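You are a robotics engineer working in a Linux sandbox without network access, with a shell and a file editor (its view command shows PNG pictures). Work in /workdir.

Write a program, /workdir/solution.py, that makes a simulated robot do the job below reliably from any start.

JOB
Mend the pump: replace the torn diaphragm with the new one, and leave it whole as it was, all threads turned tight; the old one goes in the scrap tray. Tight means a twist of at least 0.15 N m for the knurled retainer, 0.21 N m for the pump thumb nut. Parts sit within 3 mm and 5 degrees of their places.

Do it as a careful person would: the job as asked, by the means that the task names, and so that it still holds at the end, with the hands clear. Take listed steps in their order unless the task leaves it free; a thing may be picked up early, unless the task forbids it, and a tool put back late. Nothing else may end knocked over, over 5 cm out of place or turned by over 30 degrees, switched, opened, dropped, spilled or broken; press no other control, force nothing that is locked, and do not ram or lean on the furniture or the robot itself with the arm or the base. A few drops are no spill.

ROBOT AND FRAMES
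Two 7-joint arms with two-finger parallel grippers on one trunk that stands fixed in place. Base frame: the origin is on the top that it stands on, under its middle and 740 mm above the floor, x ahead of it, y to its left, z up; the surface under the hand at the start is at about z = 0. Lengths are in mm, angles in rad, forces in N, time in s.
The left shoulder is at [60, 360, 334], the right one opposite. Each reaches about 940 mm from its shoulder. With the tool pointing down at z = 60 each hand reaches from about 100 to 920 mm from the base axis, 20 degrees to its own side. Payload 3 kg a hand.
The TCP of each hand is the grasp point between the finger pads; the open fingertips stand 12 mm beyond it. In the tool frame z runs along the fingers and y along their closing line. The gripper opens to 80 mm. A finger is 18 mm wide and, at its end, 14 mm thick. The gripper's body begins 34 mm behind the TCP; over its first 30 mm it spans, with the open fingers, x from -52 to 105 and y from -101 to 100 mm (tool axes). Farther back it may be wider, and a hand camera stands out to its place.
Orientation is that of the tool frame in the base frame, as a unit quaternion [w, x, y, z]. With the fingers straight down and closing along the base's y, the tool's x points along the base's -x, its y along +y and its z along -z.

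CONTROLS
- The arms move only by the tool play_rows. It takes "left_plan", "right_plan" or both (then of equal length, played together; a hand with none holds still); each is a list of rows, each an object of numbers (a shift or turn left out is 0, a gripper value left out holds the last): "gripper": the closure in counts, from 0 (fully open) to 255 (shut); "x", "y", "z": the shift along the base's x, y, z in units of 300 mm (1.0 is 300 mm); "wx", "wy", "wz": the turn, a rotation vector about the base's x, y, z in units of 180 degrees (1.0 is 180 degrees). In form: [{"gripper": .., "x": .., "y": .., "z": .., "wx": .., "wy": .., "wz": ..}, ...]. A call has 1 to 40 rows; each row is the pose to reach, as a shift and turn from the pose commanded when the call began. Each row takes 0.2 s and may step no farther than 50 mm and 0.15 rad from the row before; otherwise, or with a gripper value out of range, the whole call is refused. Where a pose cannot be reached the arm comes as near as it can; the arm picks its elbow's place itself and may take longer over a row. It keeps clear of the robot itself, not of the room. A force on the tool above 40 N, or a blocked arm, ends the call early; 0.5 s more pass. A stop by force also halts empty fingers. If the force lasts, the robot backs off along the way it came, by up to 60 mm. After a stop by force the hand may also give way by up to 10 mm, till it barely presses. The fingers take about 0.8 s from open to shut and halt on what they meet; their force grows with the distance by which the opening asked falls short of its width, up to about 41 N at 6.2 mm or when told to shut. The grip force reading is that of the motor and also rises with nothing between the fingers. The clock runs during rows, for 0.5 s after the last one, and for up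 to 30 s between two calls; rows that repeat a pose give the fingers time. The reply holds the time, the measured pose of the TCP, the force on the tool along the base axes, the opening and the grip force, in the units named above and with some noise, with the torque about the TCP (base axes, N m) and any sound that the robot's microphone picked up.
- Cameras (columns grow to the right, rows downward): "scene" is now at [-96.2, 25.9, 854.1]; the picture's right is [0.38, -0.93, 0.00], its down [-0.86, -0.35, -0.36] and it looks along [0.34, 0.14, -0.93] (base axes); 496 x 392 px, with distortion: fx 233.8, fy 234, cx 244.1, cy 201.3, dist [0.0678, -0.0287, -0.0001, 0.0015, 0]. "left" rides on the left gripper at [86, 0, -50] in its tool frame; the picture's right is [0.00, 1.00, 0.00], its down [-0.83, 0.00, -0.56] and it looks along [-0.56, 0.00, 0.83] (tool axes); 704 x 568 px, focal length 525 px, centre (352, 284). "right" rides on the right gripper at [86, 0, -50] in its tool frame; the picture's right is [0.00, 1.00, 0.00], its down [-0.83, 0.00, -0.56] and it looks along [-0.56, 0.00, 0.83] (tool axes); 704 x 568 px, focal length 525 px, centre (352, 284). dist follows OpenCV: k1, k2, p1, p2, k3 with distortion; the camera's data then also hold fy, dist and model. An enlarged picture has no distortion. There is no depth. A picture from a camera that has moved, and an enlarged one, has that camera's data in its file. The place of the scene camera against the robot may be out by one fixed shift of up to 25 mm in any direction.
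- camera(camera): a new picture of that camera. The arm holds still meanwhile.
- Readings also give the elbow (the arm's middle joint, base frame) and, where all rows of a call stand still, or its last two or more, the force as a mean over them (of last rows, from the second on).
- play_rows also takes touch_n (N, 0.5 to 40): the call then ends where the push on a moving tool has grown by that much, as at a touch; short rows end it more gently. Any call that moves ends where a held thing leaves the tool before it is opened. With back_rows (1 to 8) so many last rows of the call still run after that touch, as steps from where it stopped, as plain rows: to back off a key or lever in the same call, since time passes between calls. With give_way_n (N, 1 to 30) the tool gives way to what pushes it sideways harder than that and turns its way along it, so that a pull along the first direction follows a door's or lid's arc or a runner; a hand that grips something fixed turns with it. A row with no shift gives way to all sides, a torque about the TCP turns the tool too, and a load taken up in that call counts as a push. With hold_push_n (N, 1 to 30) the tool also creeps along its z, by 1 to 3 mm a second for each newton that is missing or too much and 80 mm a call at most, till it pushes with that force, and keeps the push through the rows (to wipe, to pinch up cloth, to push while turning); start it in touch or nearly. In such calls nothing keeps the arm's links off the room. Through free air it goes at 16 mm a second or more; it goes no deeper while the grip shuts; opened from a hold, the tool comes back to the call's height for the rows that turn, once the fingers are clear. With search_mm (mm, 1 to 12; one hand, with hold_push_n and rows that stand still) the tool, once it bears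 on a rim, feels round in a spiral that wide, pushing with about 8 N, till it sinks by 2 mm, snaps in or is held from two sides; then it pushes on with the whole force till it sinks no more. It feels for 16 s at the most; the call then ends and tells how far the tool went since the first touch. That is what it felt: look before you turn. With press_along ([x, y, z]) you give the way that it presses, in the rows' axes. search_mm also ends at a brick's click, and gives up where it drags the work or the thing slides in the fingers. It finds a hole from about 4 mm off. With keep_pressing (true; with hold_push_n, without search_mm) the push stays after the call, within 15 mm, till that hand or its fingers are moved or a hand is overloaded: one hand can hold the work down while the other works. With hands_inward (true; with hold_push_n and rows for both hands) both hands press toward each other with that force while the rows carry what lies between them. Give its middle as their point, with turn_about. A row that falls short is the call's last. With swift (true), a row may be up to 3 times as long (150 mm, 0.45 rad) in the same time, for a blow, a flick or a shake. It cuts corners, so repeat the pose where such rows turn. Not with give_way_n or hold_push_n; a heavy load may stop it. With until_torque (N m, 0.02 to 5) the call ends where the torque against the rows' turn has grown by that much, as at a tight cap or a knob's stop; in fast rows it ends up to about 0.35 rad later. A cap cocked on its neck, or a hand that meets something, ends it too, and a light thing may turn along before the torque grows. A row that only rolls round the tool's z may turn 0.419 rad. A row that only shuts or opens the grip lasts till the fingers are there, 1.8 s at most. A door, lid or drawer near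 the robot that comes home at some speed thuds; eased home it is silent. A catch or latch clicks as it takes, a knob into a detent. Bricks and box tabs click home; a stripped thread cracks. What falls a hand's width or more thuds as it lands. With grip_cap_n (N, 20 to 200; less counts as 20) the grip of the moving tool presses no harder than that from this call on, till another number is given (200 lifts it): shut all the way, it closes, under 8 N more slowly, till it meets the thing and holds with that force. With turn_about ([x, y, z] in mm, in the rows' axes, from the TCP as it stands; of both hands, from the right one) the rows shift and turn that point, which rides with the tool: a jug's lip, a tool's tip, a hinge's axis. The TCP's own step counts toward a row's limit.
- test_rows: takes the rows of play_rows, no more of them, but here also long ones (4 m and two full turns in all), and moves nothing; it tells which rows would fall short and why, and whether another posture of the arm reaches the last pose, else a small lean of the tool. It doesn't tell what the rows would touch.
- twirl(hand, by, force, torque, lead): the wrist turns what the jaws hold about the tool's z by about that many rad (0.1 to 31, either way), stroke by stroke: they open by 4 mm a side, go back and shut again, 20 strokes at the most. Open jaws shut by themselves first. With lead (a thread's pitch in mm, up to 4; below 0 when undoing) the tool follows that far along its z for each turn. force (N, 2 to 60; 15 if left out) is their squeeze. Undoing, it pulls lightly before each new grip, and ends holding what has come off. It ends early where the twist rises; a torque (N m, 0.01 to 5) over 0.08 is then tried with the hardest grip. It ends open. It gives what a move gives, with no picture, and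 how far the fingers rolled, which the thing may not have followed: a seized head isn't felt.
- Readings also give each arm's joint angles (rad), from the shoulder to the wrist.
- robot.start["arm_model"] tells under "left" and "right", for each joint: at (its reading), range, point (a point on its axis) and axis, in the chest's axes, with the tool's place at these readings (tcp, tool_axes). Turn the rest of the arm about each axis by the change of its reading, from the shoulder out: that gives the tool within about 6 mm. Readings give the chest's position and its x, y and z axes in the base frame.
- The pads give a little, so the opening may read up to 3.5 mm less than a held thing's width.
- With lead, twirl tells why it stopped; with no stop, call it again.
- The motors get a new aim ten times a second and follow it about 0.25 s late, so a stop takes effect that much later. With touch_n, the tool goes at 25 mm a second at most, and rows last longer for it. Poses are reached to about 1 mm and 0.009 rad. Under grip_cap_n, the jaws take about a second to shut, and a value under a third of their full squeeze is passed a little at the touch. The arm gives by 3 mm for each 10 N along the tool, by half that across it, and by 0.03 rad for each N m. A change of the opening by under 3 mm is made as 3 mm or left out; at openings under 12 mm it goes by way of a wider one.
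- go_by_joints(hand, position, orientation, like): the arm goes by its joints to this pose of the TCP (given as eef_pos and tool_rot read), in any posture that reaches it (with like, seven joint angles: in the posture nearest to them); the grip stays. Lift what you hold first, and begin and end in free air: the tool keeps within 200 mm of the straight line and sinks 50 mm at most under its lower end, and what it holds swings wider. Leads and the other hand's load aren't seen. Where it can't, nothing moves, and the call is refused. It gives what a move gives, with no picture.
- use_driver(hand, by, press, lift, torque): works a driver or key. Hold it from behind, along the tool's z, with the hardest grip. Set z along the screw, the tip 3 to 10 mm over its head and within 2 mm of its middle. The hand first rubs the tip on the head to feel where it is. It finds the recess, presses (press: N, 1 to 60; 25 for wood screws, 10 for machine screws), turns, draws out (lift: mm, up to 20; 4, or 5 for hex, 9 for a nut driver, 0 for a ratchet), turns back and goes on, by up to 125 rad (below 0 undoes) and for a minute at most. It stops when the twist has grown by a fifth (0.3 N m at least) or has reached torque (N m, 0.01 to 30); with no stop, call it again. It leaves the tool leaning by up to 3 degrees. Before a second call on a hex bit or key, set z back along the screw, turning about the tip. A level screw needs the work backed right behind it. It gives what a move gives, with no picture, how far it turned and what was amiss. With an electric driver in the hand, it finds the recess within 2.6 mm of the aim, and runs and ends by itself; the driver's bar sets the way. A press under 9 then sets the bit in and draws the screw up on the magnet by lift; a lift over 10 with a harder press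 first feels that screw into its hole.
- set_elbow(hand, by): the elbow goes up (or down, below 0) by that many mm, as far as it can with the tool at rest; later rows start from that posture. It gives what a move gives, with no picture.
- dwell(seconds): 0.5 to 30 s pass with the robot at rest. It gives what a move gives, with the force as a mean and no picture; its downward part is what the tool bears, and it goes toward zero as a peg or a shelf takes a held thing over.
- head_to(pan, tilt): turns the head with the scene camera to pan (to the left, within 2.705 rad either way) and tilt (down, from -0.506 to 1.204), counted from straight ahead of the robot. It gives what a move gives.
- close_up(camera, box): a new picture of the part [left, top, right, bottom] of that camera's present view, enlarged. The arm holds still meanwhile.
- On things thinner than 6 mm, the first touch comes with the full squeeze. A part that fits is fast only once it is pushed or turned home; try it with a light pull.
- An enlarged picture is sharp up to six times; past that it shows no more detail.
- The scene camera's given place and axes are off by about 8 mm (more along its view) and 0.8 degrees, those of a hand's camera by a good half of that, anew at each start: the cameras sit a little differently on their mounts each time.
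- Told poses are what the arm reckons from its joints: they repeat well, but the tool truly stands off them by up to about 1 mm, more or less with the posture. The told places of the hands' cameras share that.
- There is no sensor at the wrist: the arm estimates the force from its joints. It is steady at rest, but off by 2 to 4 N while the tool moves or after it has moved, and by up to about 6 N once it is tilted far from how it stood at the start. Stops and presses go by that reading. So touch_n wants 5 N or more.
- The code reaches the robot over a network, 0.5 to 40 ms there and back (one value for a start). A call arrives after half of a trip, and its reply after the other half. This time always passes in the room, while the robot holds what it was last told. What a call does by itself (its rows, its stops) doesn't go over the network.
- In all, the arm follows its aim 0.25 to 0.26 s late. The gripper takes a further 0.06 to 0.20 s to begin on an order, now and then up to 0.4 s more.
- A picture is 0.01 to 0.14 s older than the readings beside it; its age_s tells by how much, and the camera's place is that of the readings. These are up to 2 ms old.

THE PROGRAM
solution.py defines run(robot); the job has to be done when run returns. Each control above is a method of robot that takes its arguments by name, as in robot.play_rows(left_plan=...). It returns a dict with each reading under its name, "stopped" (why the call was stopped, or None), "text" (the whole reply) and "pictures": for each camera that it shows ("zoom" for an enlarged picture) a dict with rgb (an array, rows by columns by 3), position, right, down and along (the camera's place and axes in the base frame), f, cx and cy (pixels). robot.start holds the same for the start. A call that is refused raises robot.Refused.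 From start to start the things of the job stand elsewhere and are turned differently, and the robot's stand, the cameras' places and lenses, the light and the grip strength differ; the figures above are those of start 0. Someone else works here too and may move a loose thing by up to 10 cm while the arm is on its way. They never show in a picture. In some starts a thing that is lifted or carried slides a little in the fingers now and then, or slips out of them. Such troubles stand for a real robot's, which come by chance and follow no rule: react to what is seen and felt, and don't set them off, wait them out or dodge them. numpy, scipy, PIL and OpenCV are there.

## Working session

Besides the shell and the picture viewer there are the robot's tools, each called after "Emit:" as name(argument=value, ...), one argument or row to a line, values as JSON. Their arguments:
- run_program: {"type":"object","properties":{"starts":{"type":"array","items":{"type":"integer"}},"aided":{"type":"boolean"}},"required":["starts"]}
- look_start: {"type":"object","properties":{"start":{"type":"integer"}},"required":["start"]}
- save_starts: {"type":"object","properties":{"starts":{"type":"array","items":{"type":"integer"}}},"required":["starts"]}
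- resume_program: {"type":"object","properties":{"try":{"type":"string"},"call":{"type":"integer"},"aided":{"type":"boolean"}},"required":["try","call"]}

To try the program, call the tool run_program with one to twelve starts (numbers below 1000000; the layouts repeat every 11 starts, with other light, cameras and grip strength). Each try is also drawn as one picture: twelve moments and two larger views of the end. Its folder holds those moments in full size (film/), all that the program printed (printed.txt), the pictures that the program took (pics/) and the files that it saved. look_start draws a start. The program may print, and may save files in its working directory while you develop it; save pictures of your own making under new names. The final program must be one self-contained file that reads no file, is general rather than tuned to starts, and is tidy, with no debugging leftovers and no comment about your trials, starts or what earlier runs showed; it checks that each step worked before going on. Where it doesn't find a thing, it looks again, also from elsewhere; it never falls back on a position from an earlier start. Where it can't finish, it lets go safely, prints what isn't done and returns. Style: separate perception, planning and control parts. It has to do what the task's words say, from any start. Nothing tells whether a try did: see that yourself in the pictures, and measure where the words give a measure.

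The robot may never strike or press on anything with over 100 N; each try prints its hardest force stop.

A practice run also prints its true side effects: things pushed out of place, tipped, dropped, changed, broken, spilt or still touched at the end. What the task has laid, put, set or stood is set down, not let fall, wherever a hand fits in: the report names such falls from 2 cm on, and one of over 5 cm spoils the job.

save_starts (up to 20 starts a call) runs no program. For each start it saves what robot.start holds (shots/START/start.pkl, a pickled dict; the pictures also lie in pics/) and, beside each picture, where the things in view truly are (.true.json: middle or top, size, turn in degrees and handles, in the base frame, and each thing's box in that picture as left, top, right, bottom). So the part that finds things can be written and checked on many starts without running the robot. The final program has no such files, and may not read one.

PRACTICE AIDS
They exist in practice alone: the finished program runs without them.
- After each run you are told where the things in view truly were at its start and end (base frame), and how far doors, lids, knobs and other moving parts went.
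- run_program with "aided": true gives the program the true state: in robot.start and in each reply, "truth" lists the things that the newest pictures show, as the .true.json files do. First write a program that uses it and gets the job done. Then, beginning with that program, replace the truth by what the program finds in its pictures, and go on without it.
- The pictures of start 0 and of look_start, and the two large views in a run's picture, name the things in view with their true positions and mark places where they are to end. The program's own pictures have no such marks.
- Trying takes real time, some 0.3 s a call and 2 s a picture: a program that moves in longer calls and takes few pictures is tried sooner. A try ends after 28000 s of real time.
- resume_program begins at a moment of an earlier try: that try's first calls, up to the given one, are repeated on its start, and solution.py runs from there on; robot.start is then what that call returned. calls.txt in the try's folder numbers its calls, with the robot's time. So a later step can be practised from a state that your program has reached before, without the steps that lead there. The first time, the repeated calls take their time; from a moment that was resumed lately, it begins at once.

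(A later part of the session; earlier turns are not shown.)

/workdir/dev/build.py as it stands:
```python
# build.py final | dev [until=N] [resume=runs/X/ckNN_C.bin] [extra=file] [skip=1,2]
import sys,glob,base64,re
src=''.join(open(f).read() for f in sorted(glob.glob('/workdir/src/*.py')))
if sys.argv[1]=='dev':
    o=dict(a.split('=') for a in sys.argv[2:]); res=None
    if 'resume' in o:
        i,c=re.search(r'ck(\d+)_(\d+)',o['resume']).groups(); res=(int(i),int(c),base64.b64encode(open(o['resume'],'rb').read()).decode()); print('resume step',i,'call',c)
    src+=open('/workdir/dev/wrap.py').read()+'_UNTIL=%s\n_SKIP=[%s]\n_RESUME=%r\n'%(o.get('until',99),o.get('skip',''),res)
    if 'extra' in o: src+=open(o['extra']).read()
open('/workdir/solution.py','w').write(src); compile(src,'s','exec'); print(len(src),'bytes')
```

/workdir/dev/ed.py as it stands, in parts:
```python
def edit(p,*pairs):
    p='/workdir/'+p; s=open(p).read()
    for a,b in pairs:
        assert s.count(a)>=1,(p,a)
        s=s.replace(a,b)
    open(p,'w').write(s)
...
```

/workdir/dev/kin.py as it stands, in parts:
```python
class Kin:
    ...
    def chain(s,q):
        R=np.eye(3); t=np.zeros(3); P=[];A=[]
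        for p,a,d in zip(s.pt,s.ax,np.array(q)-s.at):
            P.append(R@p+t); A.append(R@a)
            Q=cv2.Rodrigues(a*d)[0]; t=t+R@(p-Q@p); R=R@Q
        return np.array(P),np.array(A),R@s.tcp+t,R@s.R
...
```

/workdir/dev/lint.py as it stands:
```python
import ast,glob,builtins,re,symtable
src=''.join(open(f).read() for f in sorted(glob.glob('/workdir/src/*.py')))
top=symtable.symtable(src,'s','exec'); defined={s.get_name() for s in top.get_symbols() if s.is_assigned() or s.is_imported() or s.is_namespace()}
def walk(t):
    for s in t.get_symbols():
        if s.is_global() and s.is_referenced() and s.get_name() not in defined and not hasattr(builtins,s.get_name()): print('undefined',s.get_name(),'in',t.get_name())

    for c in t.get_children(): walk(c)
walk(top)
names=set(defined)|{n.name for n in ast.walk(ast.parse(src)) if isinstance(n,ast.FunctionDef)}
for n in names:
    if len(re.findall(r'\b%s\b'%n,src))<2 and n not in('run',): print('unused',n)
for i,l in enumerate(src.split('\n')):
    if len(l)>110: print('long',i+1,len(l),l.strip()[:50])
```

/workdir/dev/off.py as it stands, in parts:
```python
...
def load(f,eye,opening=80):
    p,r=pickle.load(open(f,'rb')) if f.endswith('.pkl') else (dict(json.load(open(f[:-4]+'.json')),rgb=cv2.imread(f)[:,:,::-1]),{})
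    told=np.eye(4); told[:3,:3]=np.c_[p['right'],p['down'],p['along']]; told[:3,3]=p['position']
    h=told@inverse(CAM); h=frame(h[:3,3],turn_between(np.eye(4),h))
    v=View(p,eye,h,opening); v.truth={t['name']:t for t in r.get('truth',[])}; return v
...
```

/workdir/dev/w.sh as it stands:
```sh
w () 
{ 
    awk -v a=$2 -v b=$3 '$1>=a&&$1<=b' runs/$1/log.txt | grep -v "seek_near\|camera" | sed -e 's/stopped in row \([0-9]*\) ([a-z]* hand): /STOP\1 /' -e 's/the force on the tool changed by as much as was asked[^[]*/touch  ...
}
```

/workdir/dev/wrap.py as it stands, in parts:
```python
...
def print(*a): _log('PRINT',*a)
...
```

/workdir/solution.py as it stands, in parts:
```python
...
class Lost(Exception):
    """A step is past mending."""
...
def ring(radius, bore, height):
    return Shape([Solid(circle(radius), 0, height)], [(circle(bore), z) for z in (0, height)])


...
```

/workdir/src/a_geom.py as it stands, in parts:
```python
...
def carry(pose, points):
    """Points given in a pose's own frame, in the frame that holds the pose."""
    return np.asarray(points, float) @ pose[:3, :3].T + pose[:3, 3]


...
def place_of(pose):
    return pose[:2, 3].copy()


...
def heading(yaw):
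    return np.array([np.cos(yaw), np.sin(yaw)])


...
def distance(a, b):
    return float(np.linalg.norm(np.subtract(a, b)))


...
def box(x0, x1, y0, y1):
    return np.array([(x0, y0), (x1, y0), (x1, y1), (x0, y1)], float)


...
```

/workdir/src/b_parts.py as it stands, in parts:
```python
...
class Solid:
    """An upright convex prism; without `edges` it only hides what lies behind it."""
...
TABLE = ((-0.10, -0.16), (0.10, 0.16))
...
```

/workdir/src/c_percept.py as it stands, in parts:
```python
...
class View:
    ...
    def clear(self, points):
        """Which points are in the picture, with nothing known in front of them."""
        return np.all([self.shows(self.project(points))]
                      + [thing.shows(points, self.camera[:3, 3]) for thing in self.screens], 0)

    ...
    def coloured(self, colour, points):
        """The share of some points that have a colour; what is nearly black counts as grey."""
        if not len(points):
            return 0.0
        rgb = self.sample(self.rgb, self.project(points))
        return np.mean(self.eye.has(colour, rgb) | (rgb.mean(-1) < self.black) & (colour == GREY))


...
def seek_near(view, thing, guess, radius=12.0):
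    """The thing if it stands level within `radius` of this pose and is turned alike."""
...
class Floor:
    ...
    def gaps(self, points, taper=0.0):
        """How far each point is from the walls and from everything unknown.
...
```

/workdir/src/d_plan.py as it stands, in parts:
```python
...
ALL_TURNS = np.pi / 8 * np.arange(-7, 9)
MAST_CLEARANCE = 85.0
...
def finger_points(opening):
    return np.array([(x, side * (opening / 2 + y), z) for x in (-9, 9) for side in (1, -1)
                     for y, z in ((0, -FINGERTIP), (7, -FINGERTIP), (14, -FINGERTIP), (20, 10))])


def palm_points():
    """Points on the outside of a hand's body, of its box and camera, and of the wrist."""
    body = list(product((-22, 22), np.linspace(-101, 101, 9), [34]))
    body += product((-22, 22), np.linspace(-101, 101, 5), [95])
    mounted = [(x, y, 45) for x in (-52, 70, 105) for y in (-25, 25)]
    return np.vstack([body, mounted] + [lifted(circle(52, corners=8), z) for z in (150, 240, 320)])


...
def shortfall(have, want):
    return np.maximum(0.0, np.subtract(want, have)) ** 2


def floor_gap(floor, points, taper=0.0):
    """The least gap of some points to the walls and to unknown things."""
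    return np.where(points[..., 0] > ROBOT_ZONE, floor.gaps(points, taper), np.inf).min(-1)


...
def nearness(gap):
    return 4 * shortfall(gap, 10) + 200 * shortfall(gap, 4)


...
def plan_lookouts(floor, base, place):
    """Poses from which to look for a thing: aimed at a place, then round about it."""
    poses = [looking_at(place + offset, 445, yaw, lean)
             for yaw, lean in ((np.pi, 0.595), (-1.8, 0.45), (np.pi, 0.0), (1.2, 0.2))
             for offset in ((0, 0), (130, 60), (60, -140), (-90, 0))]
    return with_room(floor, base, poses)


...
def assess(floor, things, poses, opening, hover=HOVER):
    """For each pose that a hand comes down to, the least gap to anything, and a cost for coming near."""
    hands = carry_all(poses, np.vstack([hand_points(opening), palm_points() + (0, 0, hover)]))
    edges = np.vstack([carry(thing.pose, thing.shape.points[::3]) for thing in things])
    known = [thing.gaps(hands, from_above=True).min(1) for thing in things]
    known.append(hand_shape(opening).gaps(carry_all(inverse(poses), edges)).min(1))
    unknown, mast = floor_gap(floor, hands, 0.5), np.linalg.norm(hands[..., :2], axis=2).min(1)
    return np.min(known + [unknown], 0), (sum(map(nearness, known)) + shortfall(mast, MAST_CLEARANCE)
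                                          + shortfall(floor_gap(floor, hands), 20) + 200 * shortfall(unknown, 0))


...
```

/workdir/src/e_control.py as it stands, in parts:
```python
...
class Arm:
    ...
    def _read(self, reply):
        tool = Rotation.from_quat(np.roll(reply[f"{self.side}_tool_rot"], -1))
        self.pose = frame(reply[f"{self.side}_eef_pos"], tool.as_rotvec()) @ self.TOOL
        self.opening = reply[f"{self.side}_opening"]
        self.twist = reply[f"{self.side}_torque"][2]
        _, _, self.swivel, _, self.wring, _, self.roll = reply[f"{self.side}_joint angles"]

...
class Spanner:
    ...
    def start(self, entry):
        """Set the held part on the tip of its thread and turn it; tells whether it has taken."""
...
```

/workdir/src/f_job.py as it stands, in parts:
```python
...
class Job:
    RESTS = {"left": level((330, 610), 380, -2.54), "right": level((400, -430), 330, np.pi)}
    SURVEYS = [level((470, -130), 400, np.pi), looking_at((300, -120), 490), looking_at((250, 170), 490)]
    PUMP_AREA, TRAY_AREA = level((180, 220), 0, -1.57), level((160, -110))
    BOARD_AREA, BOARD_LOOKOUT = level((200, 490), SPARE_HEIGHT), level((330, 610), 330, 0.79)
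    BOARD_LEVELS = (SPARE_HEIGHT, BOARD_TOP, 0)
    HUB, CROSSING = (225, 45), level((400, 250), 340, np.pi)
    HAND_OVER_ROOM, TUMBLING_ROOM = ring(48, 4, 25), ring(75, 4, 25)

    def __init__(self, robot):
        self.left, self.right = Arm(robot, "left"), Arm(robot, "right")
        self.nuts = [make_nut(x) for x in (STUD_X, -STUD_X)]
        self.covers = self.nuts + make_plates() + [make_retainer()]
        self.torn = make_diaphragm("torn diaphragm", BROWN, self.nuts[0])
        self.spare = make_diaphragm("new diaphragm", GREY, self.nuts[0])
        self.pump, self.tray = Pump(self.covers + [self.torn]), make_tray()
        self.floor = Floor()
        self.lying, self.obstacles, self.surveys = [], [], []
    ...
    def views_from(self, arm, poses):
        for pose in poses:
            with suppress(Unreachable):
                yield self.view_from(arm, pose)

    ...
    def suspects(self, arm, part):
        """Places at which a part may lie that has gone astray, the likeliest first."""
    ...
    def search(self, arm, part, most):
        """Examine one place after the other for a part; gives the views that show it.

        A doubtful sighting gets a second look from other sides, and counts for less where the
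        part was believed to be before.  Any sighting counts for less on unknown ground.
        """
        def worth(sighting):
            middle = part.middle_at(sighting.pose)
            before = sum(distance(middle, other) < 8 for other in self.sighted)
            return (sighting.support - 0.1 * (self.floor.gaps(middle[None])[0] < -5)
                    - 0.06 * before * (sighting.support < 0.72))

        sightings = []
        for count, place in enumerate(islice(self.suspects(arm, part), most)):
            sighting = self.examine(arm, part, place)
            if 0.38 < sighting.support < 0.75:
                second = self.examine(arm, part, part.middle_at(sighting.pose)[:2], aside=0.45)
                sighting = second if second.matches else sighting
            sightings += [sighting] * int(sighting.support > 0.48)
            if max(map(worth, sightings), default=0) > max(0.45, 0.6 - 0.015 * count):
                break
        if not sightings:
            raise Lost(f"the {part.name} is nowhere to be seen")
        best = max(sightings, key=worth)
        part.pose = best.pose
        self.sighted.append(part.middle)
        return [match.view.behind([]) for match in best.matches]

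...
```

```bash
cd /workdir; . dev/w.sh; echo 93; w 035_start93 278 290 200 7; echo; w 035_start93 352 360 200 5; echo 95;  w 035_start95 1335 1358 220 8; echo 98; w 035_start98 378 388 200 5; w 035_start98 1492 1503 200 6; echo 92; w 035_start92 1560 1577 230 8
```

```text
93
 281.1 #139 set_ r 0 [465.1 -127.3 212.8] y-13.1 t5.9 F [0.0 0.0 -0.8] w 64.3 ['right hand out of reach approached as far as the arm can: row 1'] [1.04 -0.094 -0.511 2.529 -0.201 0.63 -2.224]
 285.8 #141 r 21 [464.3 -98.7 190.6] y-128.7 t37.5 F [0.6 -0.8 0.3] w 64.3 [1.112 0.452 -0.63 1.906 0.278 1.543 -0.559]
 288.5 #142 r 12 [465.0 -91.1 104.4] y-157.4 t48.0 F [0.8 -0.7 0.4] w 64.3 STOP11 the arm was blocked (forearm on something outside); the co ['the right forearm leant on something up to 13 N'] [1.059 
 288.5 PRINT Trouble: the right arm did not get there: STOP11 the arm was blocked (forearm on something outside); the commanded pose is now the measured one.
 288.5 recover thumb nut

 355.0 #178 r 21 [462.2 -128.5 288.7] y-139.3 t40.9 F [-0.6 0.8 -0.9] w 28.1 [0.545 0.136 -0.213 2.016 0.433 1.597 -0.511]
 359.5 #179 r 20 [486.0 -135.4 78.6] y158.0 t48.8 F [-0.5 1.7 -1.0] w 28.1 STOP20 the force on the tool passed its limit at 40 N (the readin [0.585 0.635 -0.309 1.92 0.654 1.44 0.272]
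 359.5 PRINT Trouble: the right arm did not get there: STOP20 the force on the tool passed its limit at 40 N (the readings are from after the stop); the commanded pose is now the measured one.
 359.5 recover thumb nut
95
 1336.8 #711 r 21 [428.8 -166.4 184.5] y-161.0 t44.9 F [-1.0 0.6 0.5] w 27.6 [2.536 -0.468 -2.136 2.14 -0.024 1.449 0.173]
 1339.3 #712 r 10 [450.4 -169.7 70.7] y179.9 t48.8 F [-0.3 0.5 0.6] w 27.6 [2.606 -0.904 -2.22 1.984 -0.335 1.419 0.672]
 1340.8 #713 r 5 [390.7 -170.5 32.2] y179.9 t48.8 F [-0.4 0.5 0.7] w 27.6 
 1343.2 #714 r 9 t [390.6 -169.6 16.9] y179.9 t49.0 F [-1.1 0.2 6.7] w 27.6 
 1344.3 #715 r 2 [390.5 -169.6 17.0] y179.9 t48.5 F [-0.4 0.5 0.2] w 41.5 
 1346.2 #716 r 7 [450.4 -170.5 70.9] y179.9 t48.7 F [-1.0 0.8 0.0] w 41.5 
 1346.2 PRINT Trouble: the thumb nut may not stand upright yet.
 1346.2 recover thumb nut
98
 380.3 #175 r 12 [285.2 -86.8 184.8] y-110.6 t10.7 F [0.2 -0.3 0.0] w 55.1 [0.661 -0.255 0.269 2.747 -0.049 0.798 -0.258]
 380.3 park head gasket
 383.1 #177 r 11 [366.9 -142.2 105.3] y-135.2 t0.1 F [-0.7 0.6 -0.9] w 55.1 [0.49 0.01 0.126 2.801 -0.003 0.328 -0.162]
 384.6 #178 r 5 [367.3 -142.3 39.4] y-135.7 t0.1 F [0.1 -0.5 -0.5] w 55.1 
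 386.4 #179 r 14 t [367.3 -142.5 32.1] y-135.8 t0.1 F [-1.2 -0.8 3.5] w 55.1 STOP7 touch 
 1494.9 #824 r 13 [462.5 -90.5 185.2] y-89.8 t0.2 F [0.2 0.1 -1.1] w 25.7 [0.489 0.044 0.099 2.443 -0.01 0.651 -0.976]
 1494.9 fit retainer
 1499.0 #826 r 18 [217.9 126.8 119.5] y-47.1 t0.2 F [0.6 -0.3 -1.3] w 25.7 [0.843 0.283 0.394 2.358 -0.211 0.531 -0.915]
 1500.0 #827 r 2 [218.7 125.9 117.5] y-47.1 t0.1 F [0.1 -0.4 -0.3] w 25.7 
 1502.0 #828 r 10 t [218.8 126.8 105.2] y-47.0 t0.3 F [-1.0 -0.4 -0.5] w 25.9 STOP8 the force on the tool passed its limit at 40 N (the reading 
 1502.0 PRINT Trouble: the right arm did not get there: STOP8 the force on the tool passed its limit at 40 N (the readings are from after the stop); the commanded pose is now the measured one.
92
 1561.1 #776 r 18 [292.7 169.6 399.9] y179.9 t33.8 F [-3.0 -0.2 -0.5] w 79.6 [0.684 0.26 0.344 1.59 0.415 1.623 0.99]
 1561.1 WATCH thumb nut [([109.0 191.0 139.0] -82.0 0 [131.0 148.0]) ([185.0 235.0 139.0] 89.0 0 [131.0 148.0])]
 1561.1 find pump [144.6 212.7 0.0] y-150.1 t0.0 TRUTH [147.0 213.5 0.0] y-150 t0 [-0.6 2.7 5.9]
 1561.1 wheel
 1565.5 #779 r 11 [225.2 45.2 185.6] y-150.2 t0.1 F [-0.1 1.5 0.0] w 79.6 [0.742 -0.086 0.449 2.594 0.061 0.625 0.62]
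 1566.3 #780 set_ r 0 [225.1 45.2 185.6] y-150.2 t0.1 F [-0.1 1.2 -0.1] w 79.6 ['right hand out of reach approached as far as the arm can: row 1'] [0.742 -0.086 0.449 2.594 0.061 0.627 0.62]
 1566.3 #781 test right hand would fall short: row 11 (row 11: the arm would meet the robot's body; short by 10.0 mm and 0.0 rad; another posture of the arm reaches the last pose)
 1568.6 #782 set_ r 0 [225.0 45.2 185.1] y-150.3 t0.1 F [-0.8 0.4 -1.9] w 79.6 [-0.253 -0.616 1.484 2.534 0.848 0.874 0.061]
```

```bash
cd /workdir; python3 dev/build.py final; python3 dev/lint.py; grep -n '.\{111,\}' src/*.py
```

```text
102828 bytes
long 407 113 + [Solid(box(58, 146, -y, y), 38 - z, 38 + z, Fals
long 780 112 return np.all([thing.gaps(middles) > 0.3 * shape.t
long 820 111 return view.clear(core).all() and view.coloured(TA
long 962 113 return min(carry(pose, finger_points(opening))[:, 
long 976 114 return shortfall(floor_gap(floor, points), 20) + s
long 1014 113 sides = ((0, 0.595), (1.3, 0.1), (-1.3, 0.1), (0, 
long 1135 113 + shortfall(floor_gap(floor, hands), 20) + 200 * s
long 1143 114 return (shortfall(distance(wrist[:2], base), 310) 
long 1213 111 for angle, run in product(yaw + ALL_TURNS[3::4] if
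long 1741 114 for view in chain(views, self.views_from(arm, plan
src/b_parts.py:256:                 + [Solid(box(58, 146, -y, y), 38 - z, 38 + z, False) for y, z in ((27, 15), (22, 22), (15, 27))]
src/c_percept.py:348:        return np.all([thing.gaps(middles) > 0.3 * shape.top for thing in things if isinstance(thing, Part)], 0)
src/c_percept.py:388:    return view.clear(core).all() and view.coloured(TABLE, core) > 0.7 and not seek_near(view, part, part.pose)
src/d_plan.py:63:    return min(carry(pose, finger_points(opening))[:, 2].min() - 0.6, carry(pose, palm_points())[:, 2].min() - 5)
src/d_plan.py:77:    return shortfall(floor_gap(floor, points), 20) + sum(nearness(thing.gaps(points).min(-1)) for thing in things)
src/d_plan.py:115:    sides = ((0, 0.595), (1.3, 0.1), (-1.3, 0.1), (0, 0.1), (2.3, 0.1), (-2.3, 0.1), (1.3, 0.595), (-1.3, 0.595))
src/d_plan.py:236:                                          + shortfall(floor_gap(floor, hands), 20) + 200 * shortfall(unknown, 0))
src/d_plan.py:244:    return (shortfall(distance(wrist[:2], base), 310) + 4 * shortfall((beyond[:2] - base) @ heading(outward), 310)
src/d_plan.py:314:    for angle, run in product(yaw + ALL_TURNS[3::4] if part.period else yaw + ALL_TURNS[1::2], (50, 100, 150)):
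src/f_job.py:102:        for view in chain(views, self.views_from(arm, plan_lookouts(self.floor, arm.base, place_of(guesses[0])))):
```

```bash
cd /workdir; cat > /tmp/e5.py <<'E'
exec(open('dev/ed.py').read())
edit('src/b_parts.py',('''                 + [Solid(box(58, 146, -y, y), 38 - z, 38 + z, False) for y, z in ((27, 15), (22, 22), (15, 27))]
''','''                 + [Solid(box(58, 146, -y, y), 38 - z, 38 + z, False)
                    for y, z in ((27, 15), (22, 22), (15, 27))]
'''))
edit('src/c_percept.py',('''        return np.all([thing.gaps(middles) > 0.3 * shape.top for thing in things if isinstance(thing, Part)], 0)
''','''        others = [thing for thing in things if isinstance(thing, Part)]
        return np.all([other.gaps(middles) > 0.3 * shape.top for other in others], 0)
'''),
('''    return view.clear(core).all() and view.coloured(TABLE, core) > 0.7 and not seek_near(view, part, part.pose)
''','''    bare = view.clear(core).all() and view.coloured(TABLE, core) > 0.7
    return bare and not seek_near(view, part, part.pose)
'''))
edit('src/d_plan.py',
('''    return min(carry(pose, finger_points(opening))[:, 2].min() - 0.6, carry(pose, palm_points())[:, 2].min() - 5)
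''','''    fingers, palm = (carry(pose, points)[:, 2].min() for points in (finger_points(opening), palm_points()))
    return min(fingers - 0.6, palm - 5)
'''),
('''    return shortfall(floor_gap(floor, points), 20) + sum(nearness(thing.gaps(points).min(-1)) for thing in things)
''','''    known = sum(nearness(thing.gaps(points).min(-1)) for thing in things)
    return known + shortfall(floor_gap(floor, points), 20)
'''),
('''    sides = ((0, 0.595), (1.3, 0.1), (-1.3, 0.1), (0, 0.1), (2.3, 0.1), (-2.3, 0.1), (1.3, 0.595), (-1.3, 0.595))
''','''    sides = ((0, 0.595), (1.3, 0.1), (-1.3, 0.1), (0, 0.1),
             (2.3, 0.1), (-2.3, 0.1), (1.3, 0.595), (-1.3, 0.595))
'''),
('''    return np.min(known + [unknown], 0), (sum(map(nearness, known)) + shortfall(mast, MAST_CLEARANCE)
                                          + shortfall(floor_gap(floor, hands), 20) + 200 * shortfall(unknown, 0))
''','''    costs = (sum(map(nearness, known)) + shortfall(mast, MAST_CLEARANCE)
             + shortfall(floor_gap(floor, hands), 20) + 200 * shortfall(unknown, 0))
    return np.min(known + [unknown], 0), costs
'''),
('''    return (shortfall(distance(wrist[:2], base), 310) + 4 * shortfall((beyond[:2] - base) @ heading(outward), 310)
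''','''    return (shortfall(distance(wrist[:2], base), 310)
            + 4 * shortfall((beyond[:2] - base) @ heading(outward), 310)
'''),
('''    for angle, run in product(yaw + ALL_TURNS[3::4] if part.period else yaw + ALL_TURNS[1::2], (50, 100, 150)):
''','''    for angle, run in product(yaw + (ALL_TURNS[3::4] if part.period else ALL_TURNS[1::2]), (50, 100, 150)):
'''))
edit('src/f_job.py',
('''        for view in chain(views, self.views_from(arm, plan_lookouts(self.floor, arm.base, place_of(guesses[0])))):
''','''        lookouts = plan_lookouts(self.floor, arm.base, place_of(guesses[0]))
        for view in chain(views, self.views_from(arm, lookouts)):
'''))
E
python3 /tmp/e5.py; python3 dev/build.py final; python3 dev/lint.py; (timeout 500 python3 dev/mock.py 3 2>&1 | tail -5)
```

```text
102999 bytes
fit the thumb nut                             t 996 calls 396 cpu 0.1 [234.  70. 226.]
check the twist of the thumb nut              t 1036 calls 418 cpu 0.0 [192. 147. 226.]
check the twist of the thumb nut              t 1076 calls 440 cpu 0.0 [234.  70. 226.]
put the pump back in its place                t 1115 calls 457 cpu 0.2 [293. 170. 400.]
1119.4000000000904 59
```

```bash
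cd /workdir; sed -n 1,200p dev/mock2.py | head -70; for a in "2 1" "7 2"; do (timeout 400 python3 dev/mock2.py $a 2>&1 | tail -8 | cut -c1-170) & done; wait
```

```text
import glob,pickle,time,sys
exec(''.join(open(f).read() for f in sorted(glob.glob('/workdir/src/*.py'))))
W=pickle.load(open('/workdir/dev/worlds.pkl','rb')); K=int(sys.argv[1]) if len(sys.argv)>1 else 3
mount,table,PP,TP,d,T=W[K]
class Robot:
    class Refused(Exception): pass
    def __init__(s):
        s.start=pickle.load(open('/workdir/shots/%d/start.pkl'%K,'rb')); s.t=0; s.n=0
        s.P={h:frame(s.start[h+'_eef_pos'],Rotation.from_quat(np.roll(s.start[h+'_tool_rot'],-1)).as_rotvec()) for h in('left','right')}; s.w={'left':80,'right':80}; s.tw=0
    def rep(s,stop=None):
        r={'stopped':stop,'text':'every row is in reach','t':s.t}
        for h,P in s.P.items():
            H=P@Arm.TOOL; az=bearing(place_of(H)-BASES[h]); q=wrapped((az-yaw_of(H)+np.pi)*(1 if h=='right' else -1),-0.785)
            r.update({h+'_eef_pos':P[:3,3].tolist(),h+'_tool_rot':np.roll(Rotation.from_matrix(P[:3,:3]).as_quat(),1).tolist(),h+'_opening':s.w[h],h+'_torque':[0,0,s.tw],h+'_joint angles':[0]*6+[q]})
        return r
    def play_rows(s,**k):
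        h='left' if 'left_plan' in k else 'right'; rows=k[h+'_plan']; assert 1<=len(rows)<=40,len(rows); P0=prev=s.P[h]; s.n+=1
        if 'until_torque' in k:
            s.tq=getattr(s,'tq',0)+1
            if s.tq%8>4: s.t+=1; return s.rep('as asked: torque')
        for r in rows:
            P=np.eye(4); P[:3,3]=P0[:3,3]+300*np.array([r.get(a,0) for a in'xyz']); P[:3,:3]=cv2.Rodrigues(np.pi*np.array([r.get(a,0.) for a in('wx','wy','wz')]))[0]@P0[:3,:3]
            w=turn_between(prev,P); a=np.linalg.norm(w); dd=distance(P[:3,3],prev[:3,3]); assert dd<=50,dd
            assert a<=0.15 or (a<0.419 and np.hypot(*w[:2])<0.01 and dd<1),(w,dd)
            prev=P; s.t+=0.2
            if 'gripper' in r: s.w[h]=80*(1-r['gripper']/255)
        s.tw=0.3 if 'until_torque' in k else 0
        s.P[h]=P; s.t+=0.5; return s.rep()
    def test_rows(s,**k): assert len(list(k.values())[0])<=40; return s.rep()
    def go_by_joints(s,hand,position,orientation,like): s.P[hand]=frame(position,Rotation.from_quat(np.roll(orientation,-1)).as_rotvec()); s.t+=2; return s.rep()
    def camera(s,camera):
        s.pics=getattr(s,'pics',0)+1; p,_=pickle.load(open(d+'/survey%s.pkl'%'AB'[s.pics%2==0],'rb')); return {'pictures':{camera:p}}
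def seek_near(view,thing,guess,radius=12): return Sighting(guess,1,[])
def seek(view,thing,guess,radius,avoid=()): return Sighting(TP if thing.name=='scrap tray' else guess,1,None)
def first_sight(view,thing,guess,radius): view.eye.mount=mount; return Sighting(PP if thing.name=='pump' else level((200,490),20),1,None)
def calibrate(s,thing,h): return thing.pose
def confirm(*a): return True
def in_hand(view,p,hold): return hold
def is_upside_down(*a): return False
def seek_fallen(v,p,pl,t): return Sighting(p.pose,1,[])
Job.find.__defaults__=((),seek)
Arm.expect_width=lambda s,w,m=0:None; Arm._check_hold=lambda s:None
def lower(s,g,touch=7):
    h=g[2,3]
    f=sys._getframe(1); n=f.f_code.co_name
    z={'descend':h,'scrap':h,'slip_on':h,'start':h+4,'push_home':h+5,'lay':f.f_locals.get('pose',np.eye(4))[2,3]}[n]
    s.move([at_height(g,z)],2.0); return z>h
Arm.lower=lower
Arm.pulls_free=lambda s: sys._getframe(1).f_code.co_name=='undo' and sys._getframe(1).f_locals['thread'].turns<0.1

rng=np.random.default_rng(int(sys.argv[2]))
def seek_fallen(v,p,pl,t):
    pose=leaning(level(pl,0,yaw_of(p.pose)),0)
    if p.name=='torn diaphragm': pose=level(place_of(job.tray.pose)+(10,5),4)
    return Sighting(pose,rng.choice([0.3,0.55,0.7,0.9]) if t else 0.9,[Match(x,None,None,None,1) for x in v])
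def on_pump(view,pump,part,seated): return part in pump.parts
_done=set()
def _ch(s):
    if s.held and (id(s.held),s.side,len(job.lying)) not in _done and s.aim[2,3]>50 and (s.aim[1,3]<-40 or s.side=='left') and rng.random()<0.4:
        _done.add((id(s.held),s.side,len(job.lying))); part,s.held=s.held,None
        part.pose,part.dropped=level(place_of(s.pose),0,yaw_of(s.pose@s.hold)),True
        raise Trouble('slip '+part.name)
Arm._check_hold=_ch
_f=[0]
def is_upside_down(*a): _f[0]+=1; return _f[0]==1
_sh=Job.shove
def shove(s,*a): print('SHOVE'); _sh(s,*a)
Job.shove=shove
R=Robot(); job=Job(R)
for name,step in job.steps():
fit the pump head                             t 1416 calls 542 cpu 0.1 [254.  37. 205.]
Trouble: slip thumb nut.
fit the thumb nut                             t 1613 calls 612 cpu 1.4 [227.  71. 226.]
fit the thumb nut                             t 1728 calls 655 cpu 0.1 [281.   2. 226.]
check the twist of the thumb nut              t 1768 calls 677 cpu 0.0 [227.  71. 226.]
check the twist of the thumb nut              t 1808 calls 699 cpu 0.0 [281.   2. 226.]
put the pump back in its place                t 1849 calls 716 cpu 0.2 [293. 170. 400.]
1853.50000000022 156
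fit the head gasket                           t 1639 calls 609 cpu 0.1 [224. 113. 192.]
fit the pump head                             t 1664 calls 622 cpu 0.1 [224. 113. 205.]
fit the thumb nut                             t 1776 calls 664 cpu 0.1 [207. 154. 226.]
fit the thumb nut                             t 1888 calls 706 cpu 0.1 [242.  73. 226.]
check the twist of the thumb nut              t 1928 calls 728 cpu 0.0 [207. 154. 226.]
check the twist of the thumb nut              t 1968 calls 750 cpu 0.0 [242.  73. 226.]
put the pump back in its place                t 2007 calls 767 cpu 0.2 [293. 170. 400.]
2011.8000000002528 191
```

```bash
cd /workdir; cat > /tmp/e6.py <<'E'
exec(open('dev/ed.py').read())
edit('src/e_control.py',('''        self.opening = reply[f"{self.side}_opening"]
''','''        self.clock, self.opening = reply["t"], reply[f"{self.side}_opening"]
'''))
edit('src/f_job.py',('''    HAND_OVER_ROOM, TUMBLING_ROOM = ring(48, 4, 25), ring(75, 4, 25)
''','''    HAND_OVER_ROOM, TUMBLING_ROOM = ring(48, 4, 25), ring(75, 4, 25)
    PATIENCE = 3000.0  # after so many seconds, nothing more is searched for
'''),
('''        for count, place in enumerate(islice(self.suspects(arm, part), most)):
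''','''        for count, place in enumerate(islice(self.suspects(arm, part), most)):
            if arm.clock > self.PATIENCE:
                raise Lost(f"the search for the {part.name} takes too long")
'''))
E
python3 /tmp/e6.py; python3 dev/build.py final; python3 dev/lint.py; python3 -c "
import pickle; s=pickle.load(open('shots/3/start.pkl','rb')); print(s['t'])"; timeout 300 python3 dev/mock.py 5 2>&1 | tail -2; cp solution.py dev/solution_036.py; md5sum solution.py
```

```text
103219 bytes
0.0
put the pump back in its place                t 1154 calls 468 cpu 0.4 [293. 170. 400.]
1159.1000000000975 60
3479900ab2ed623aa6033888639a83df  solution.py
```

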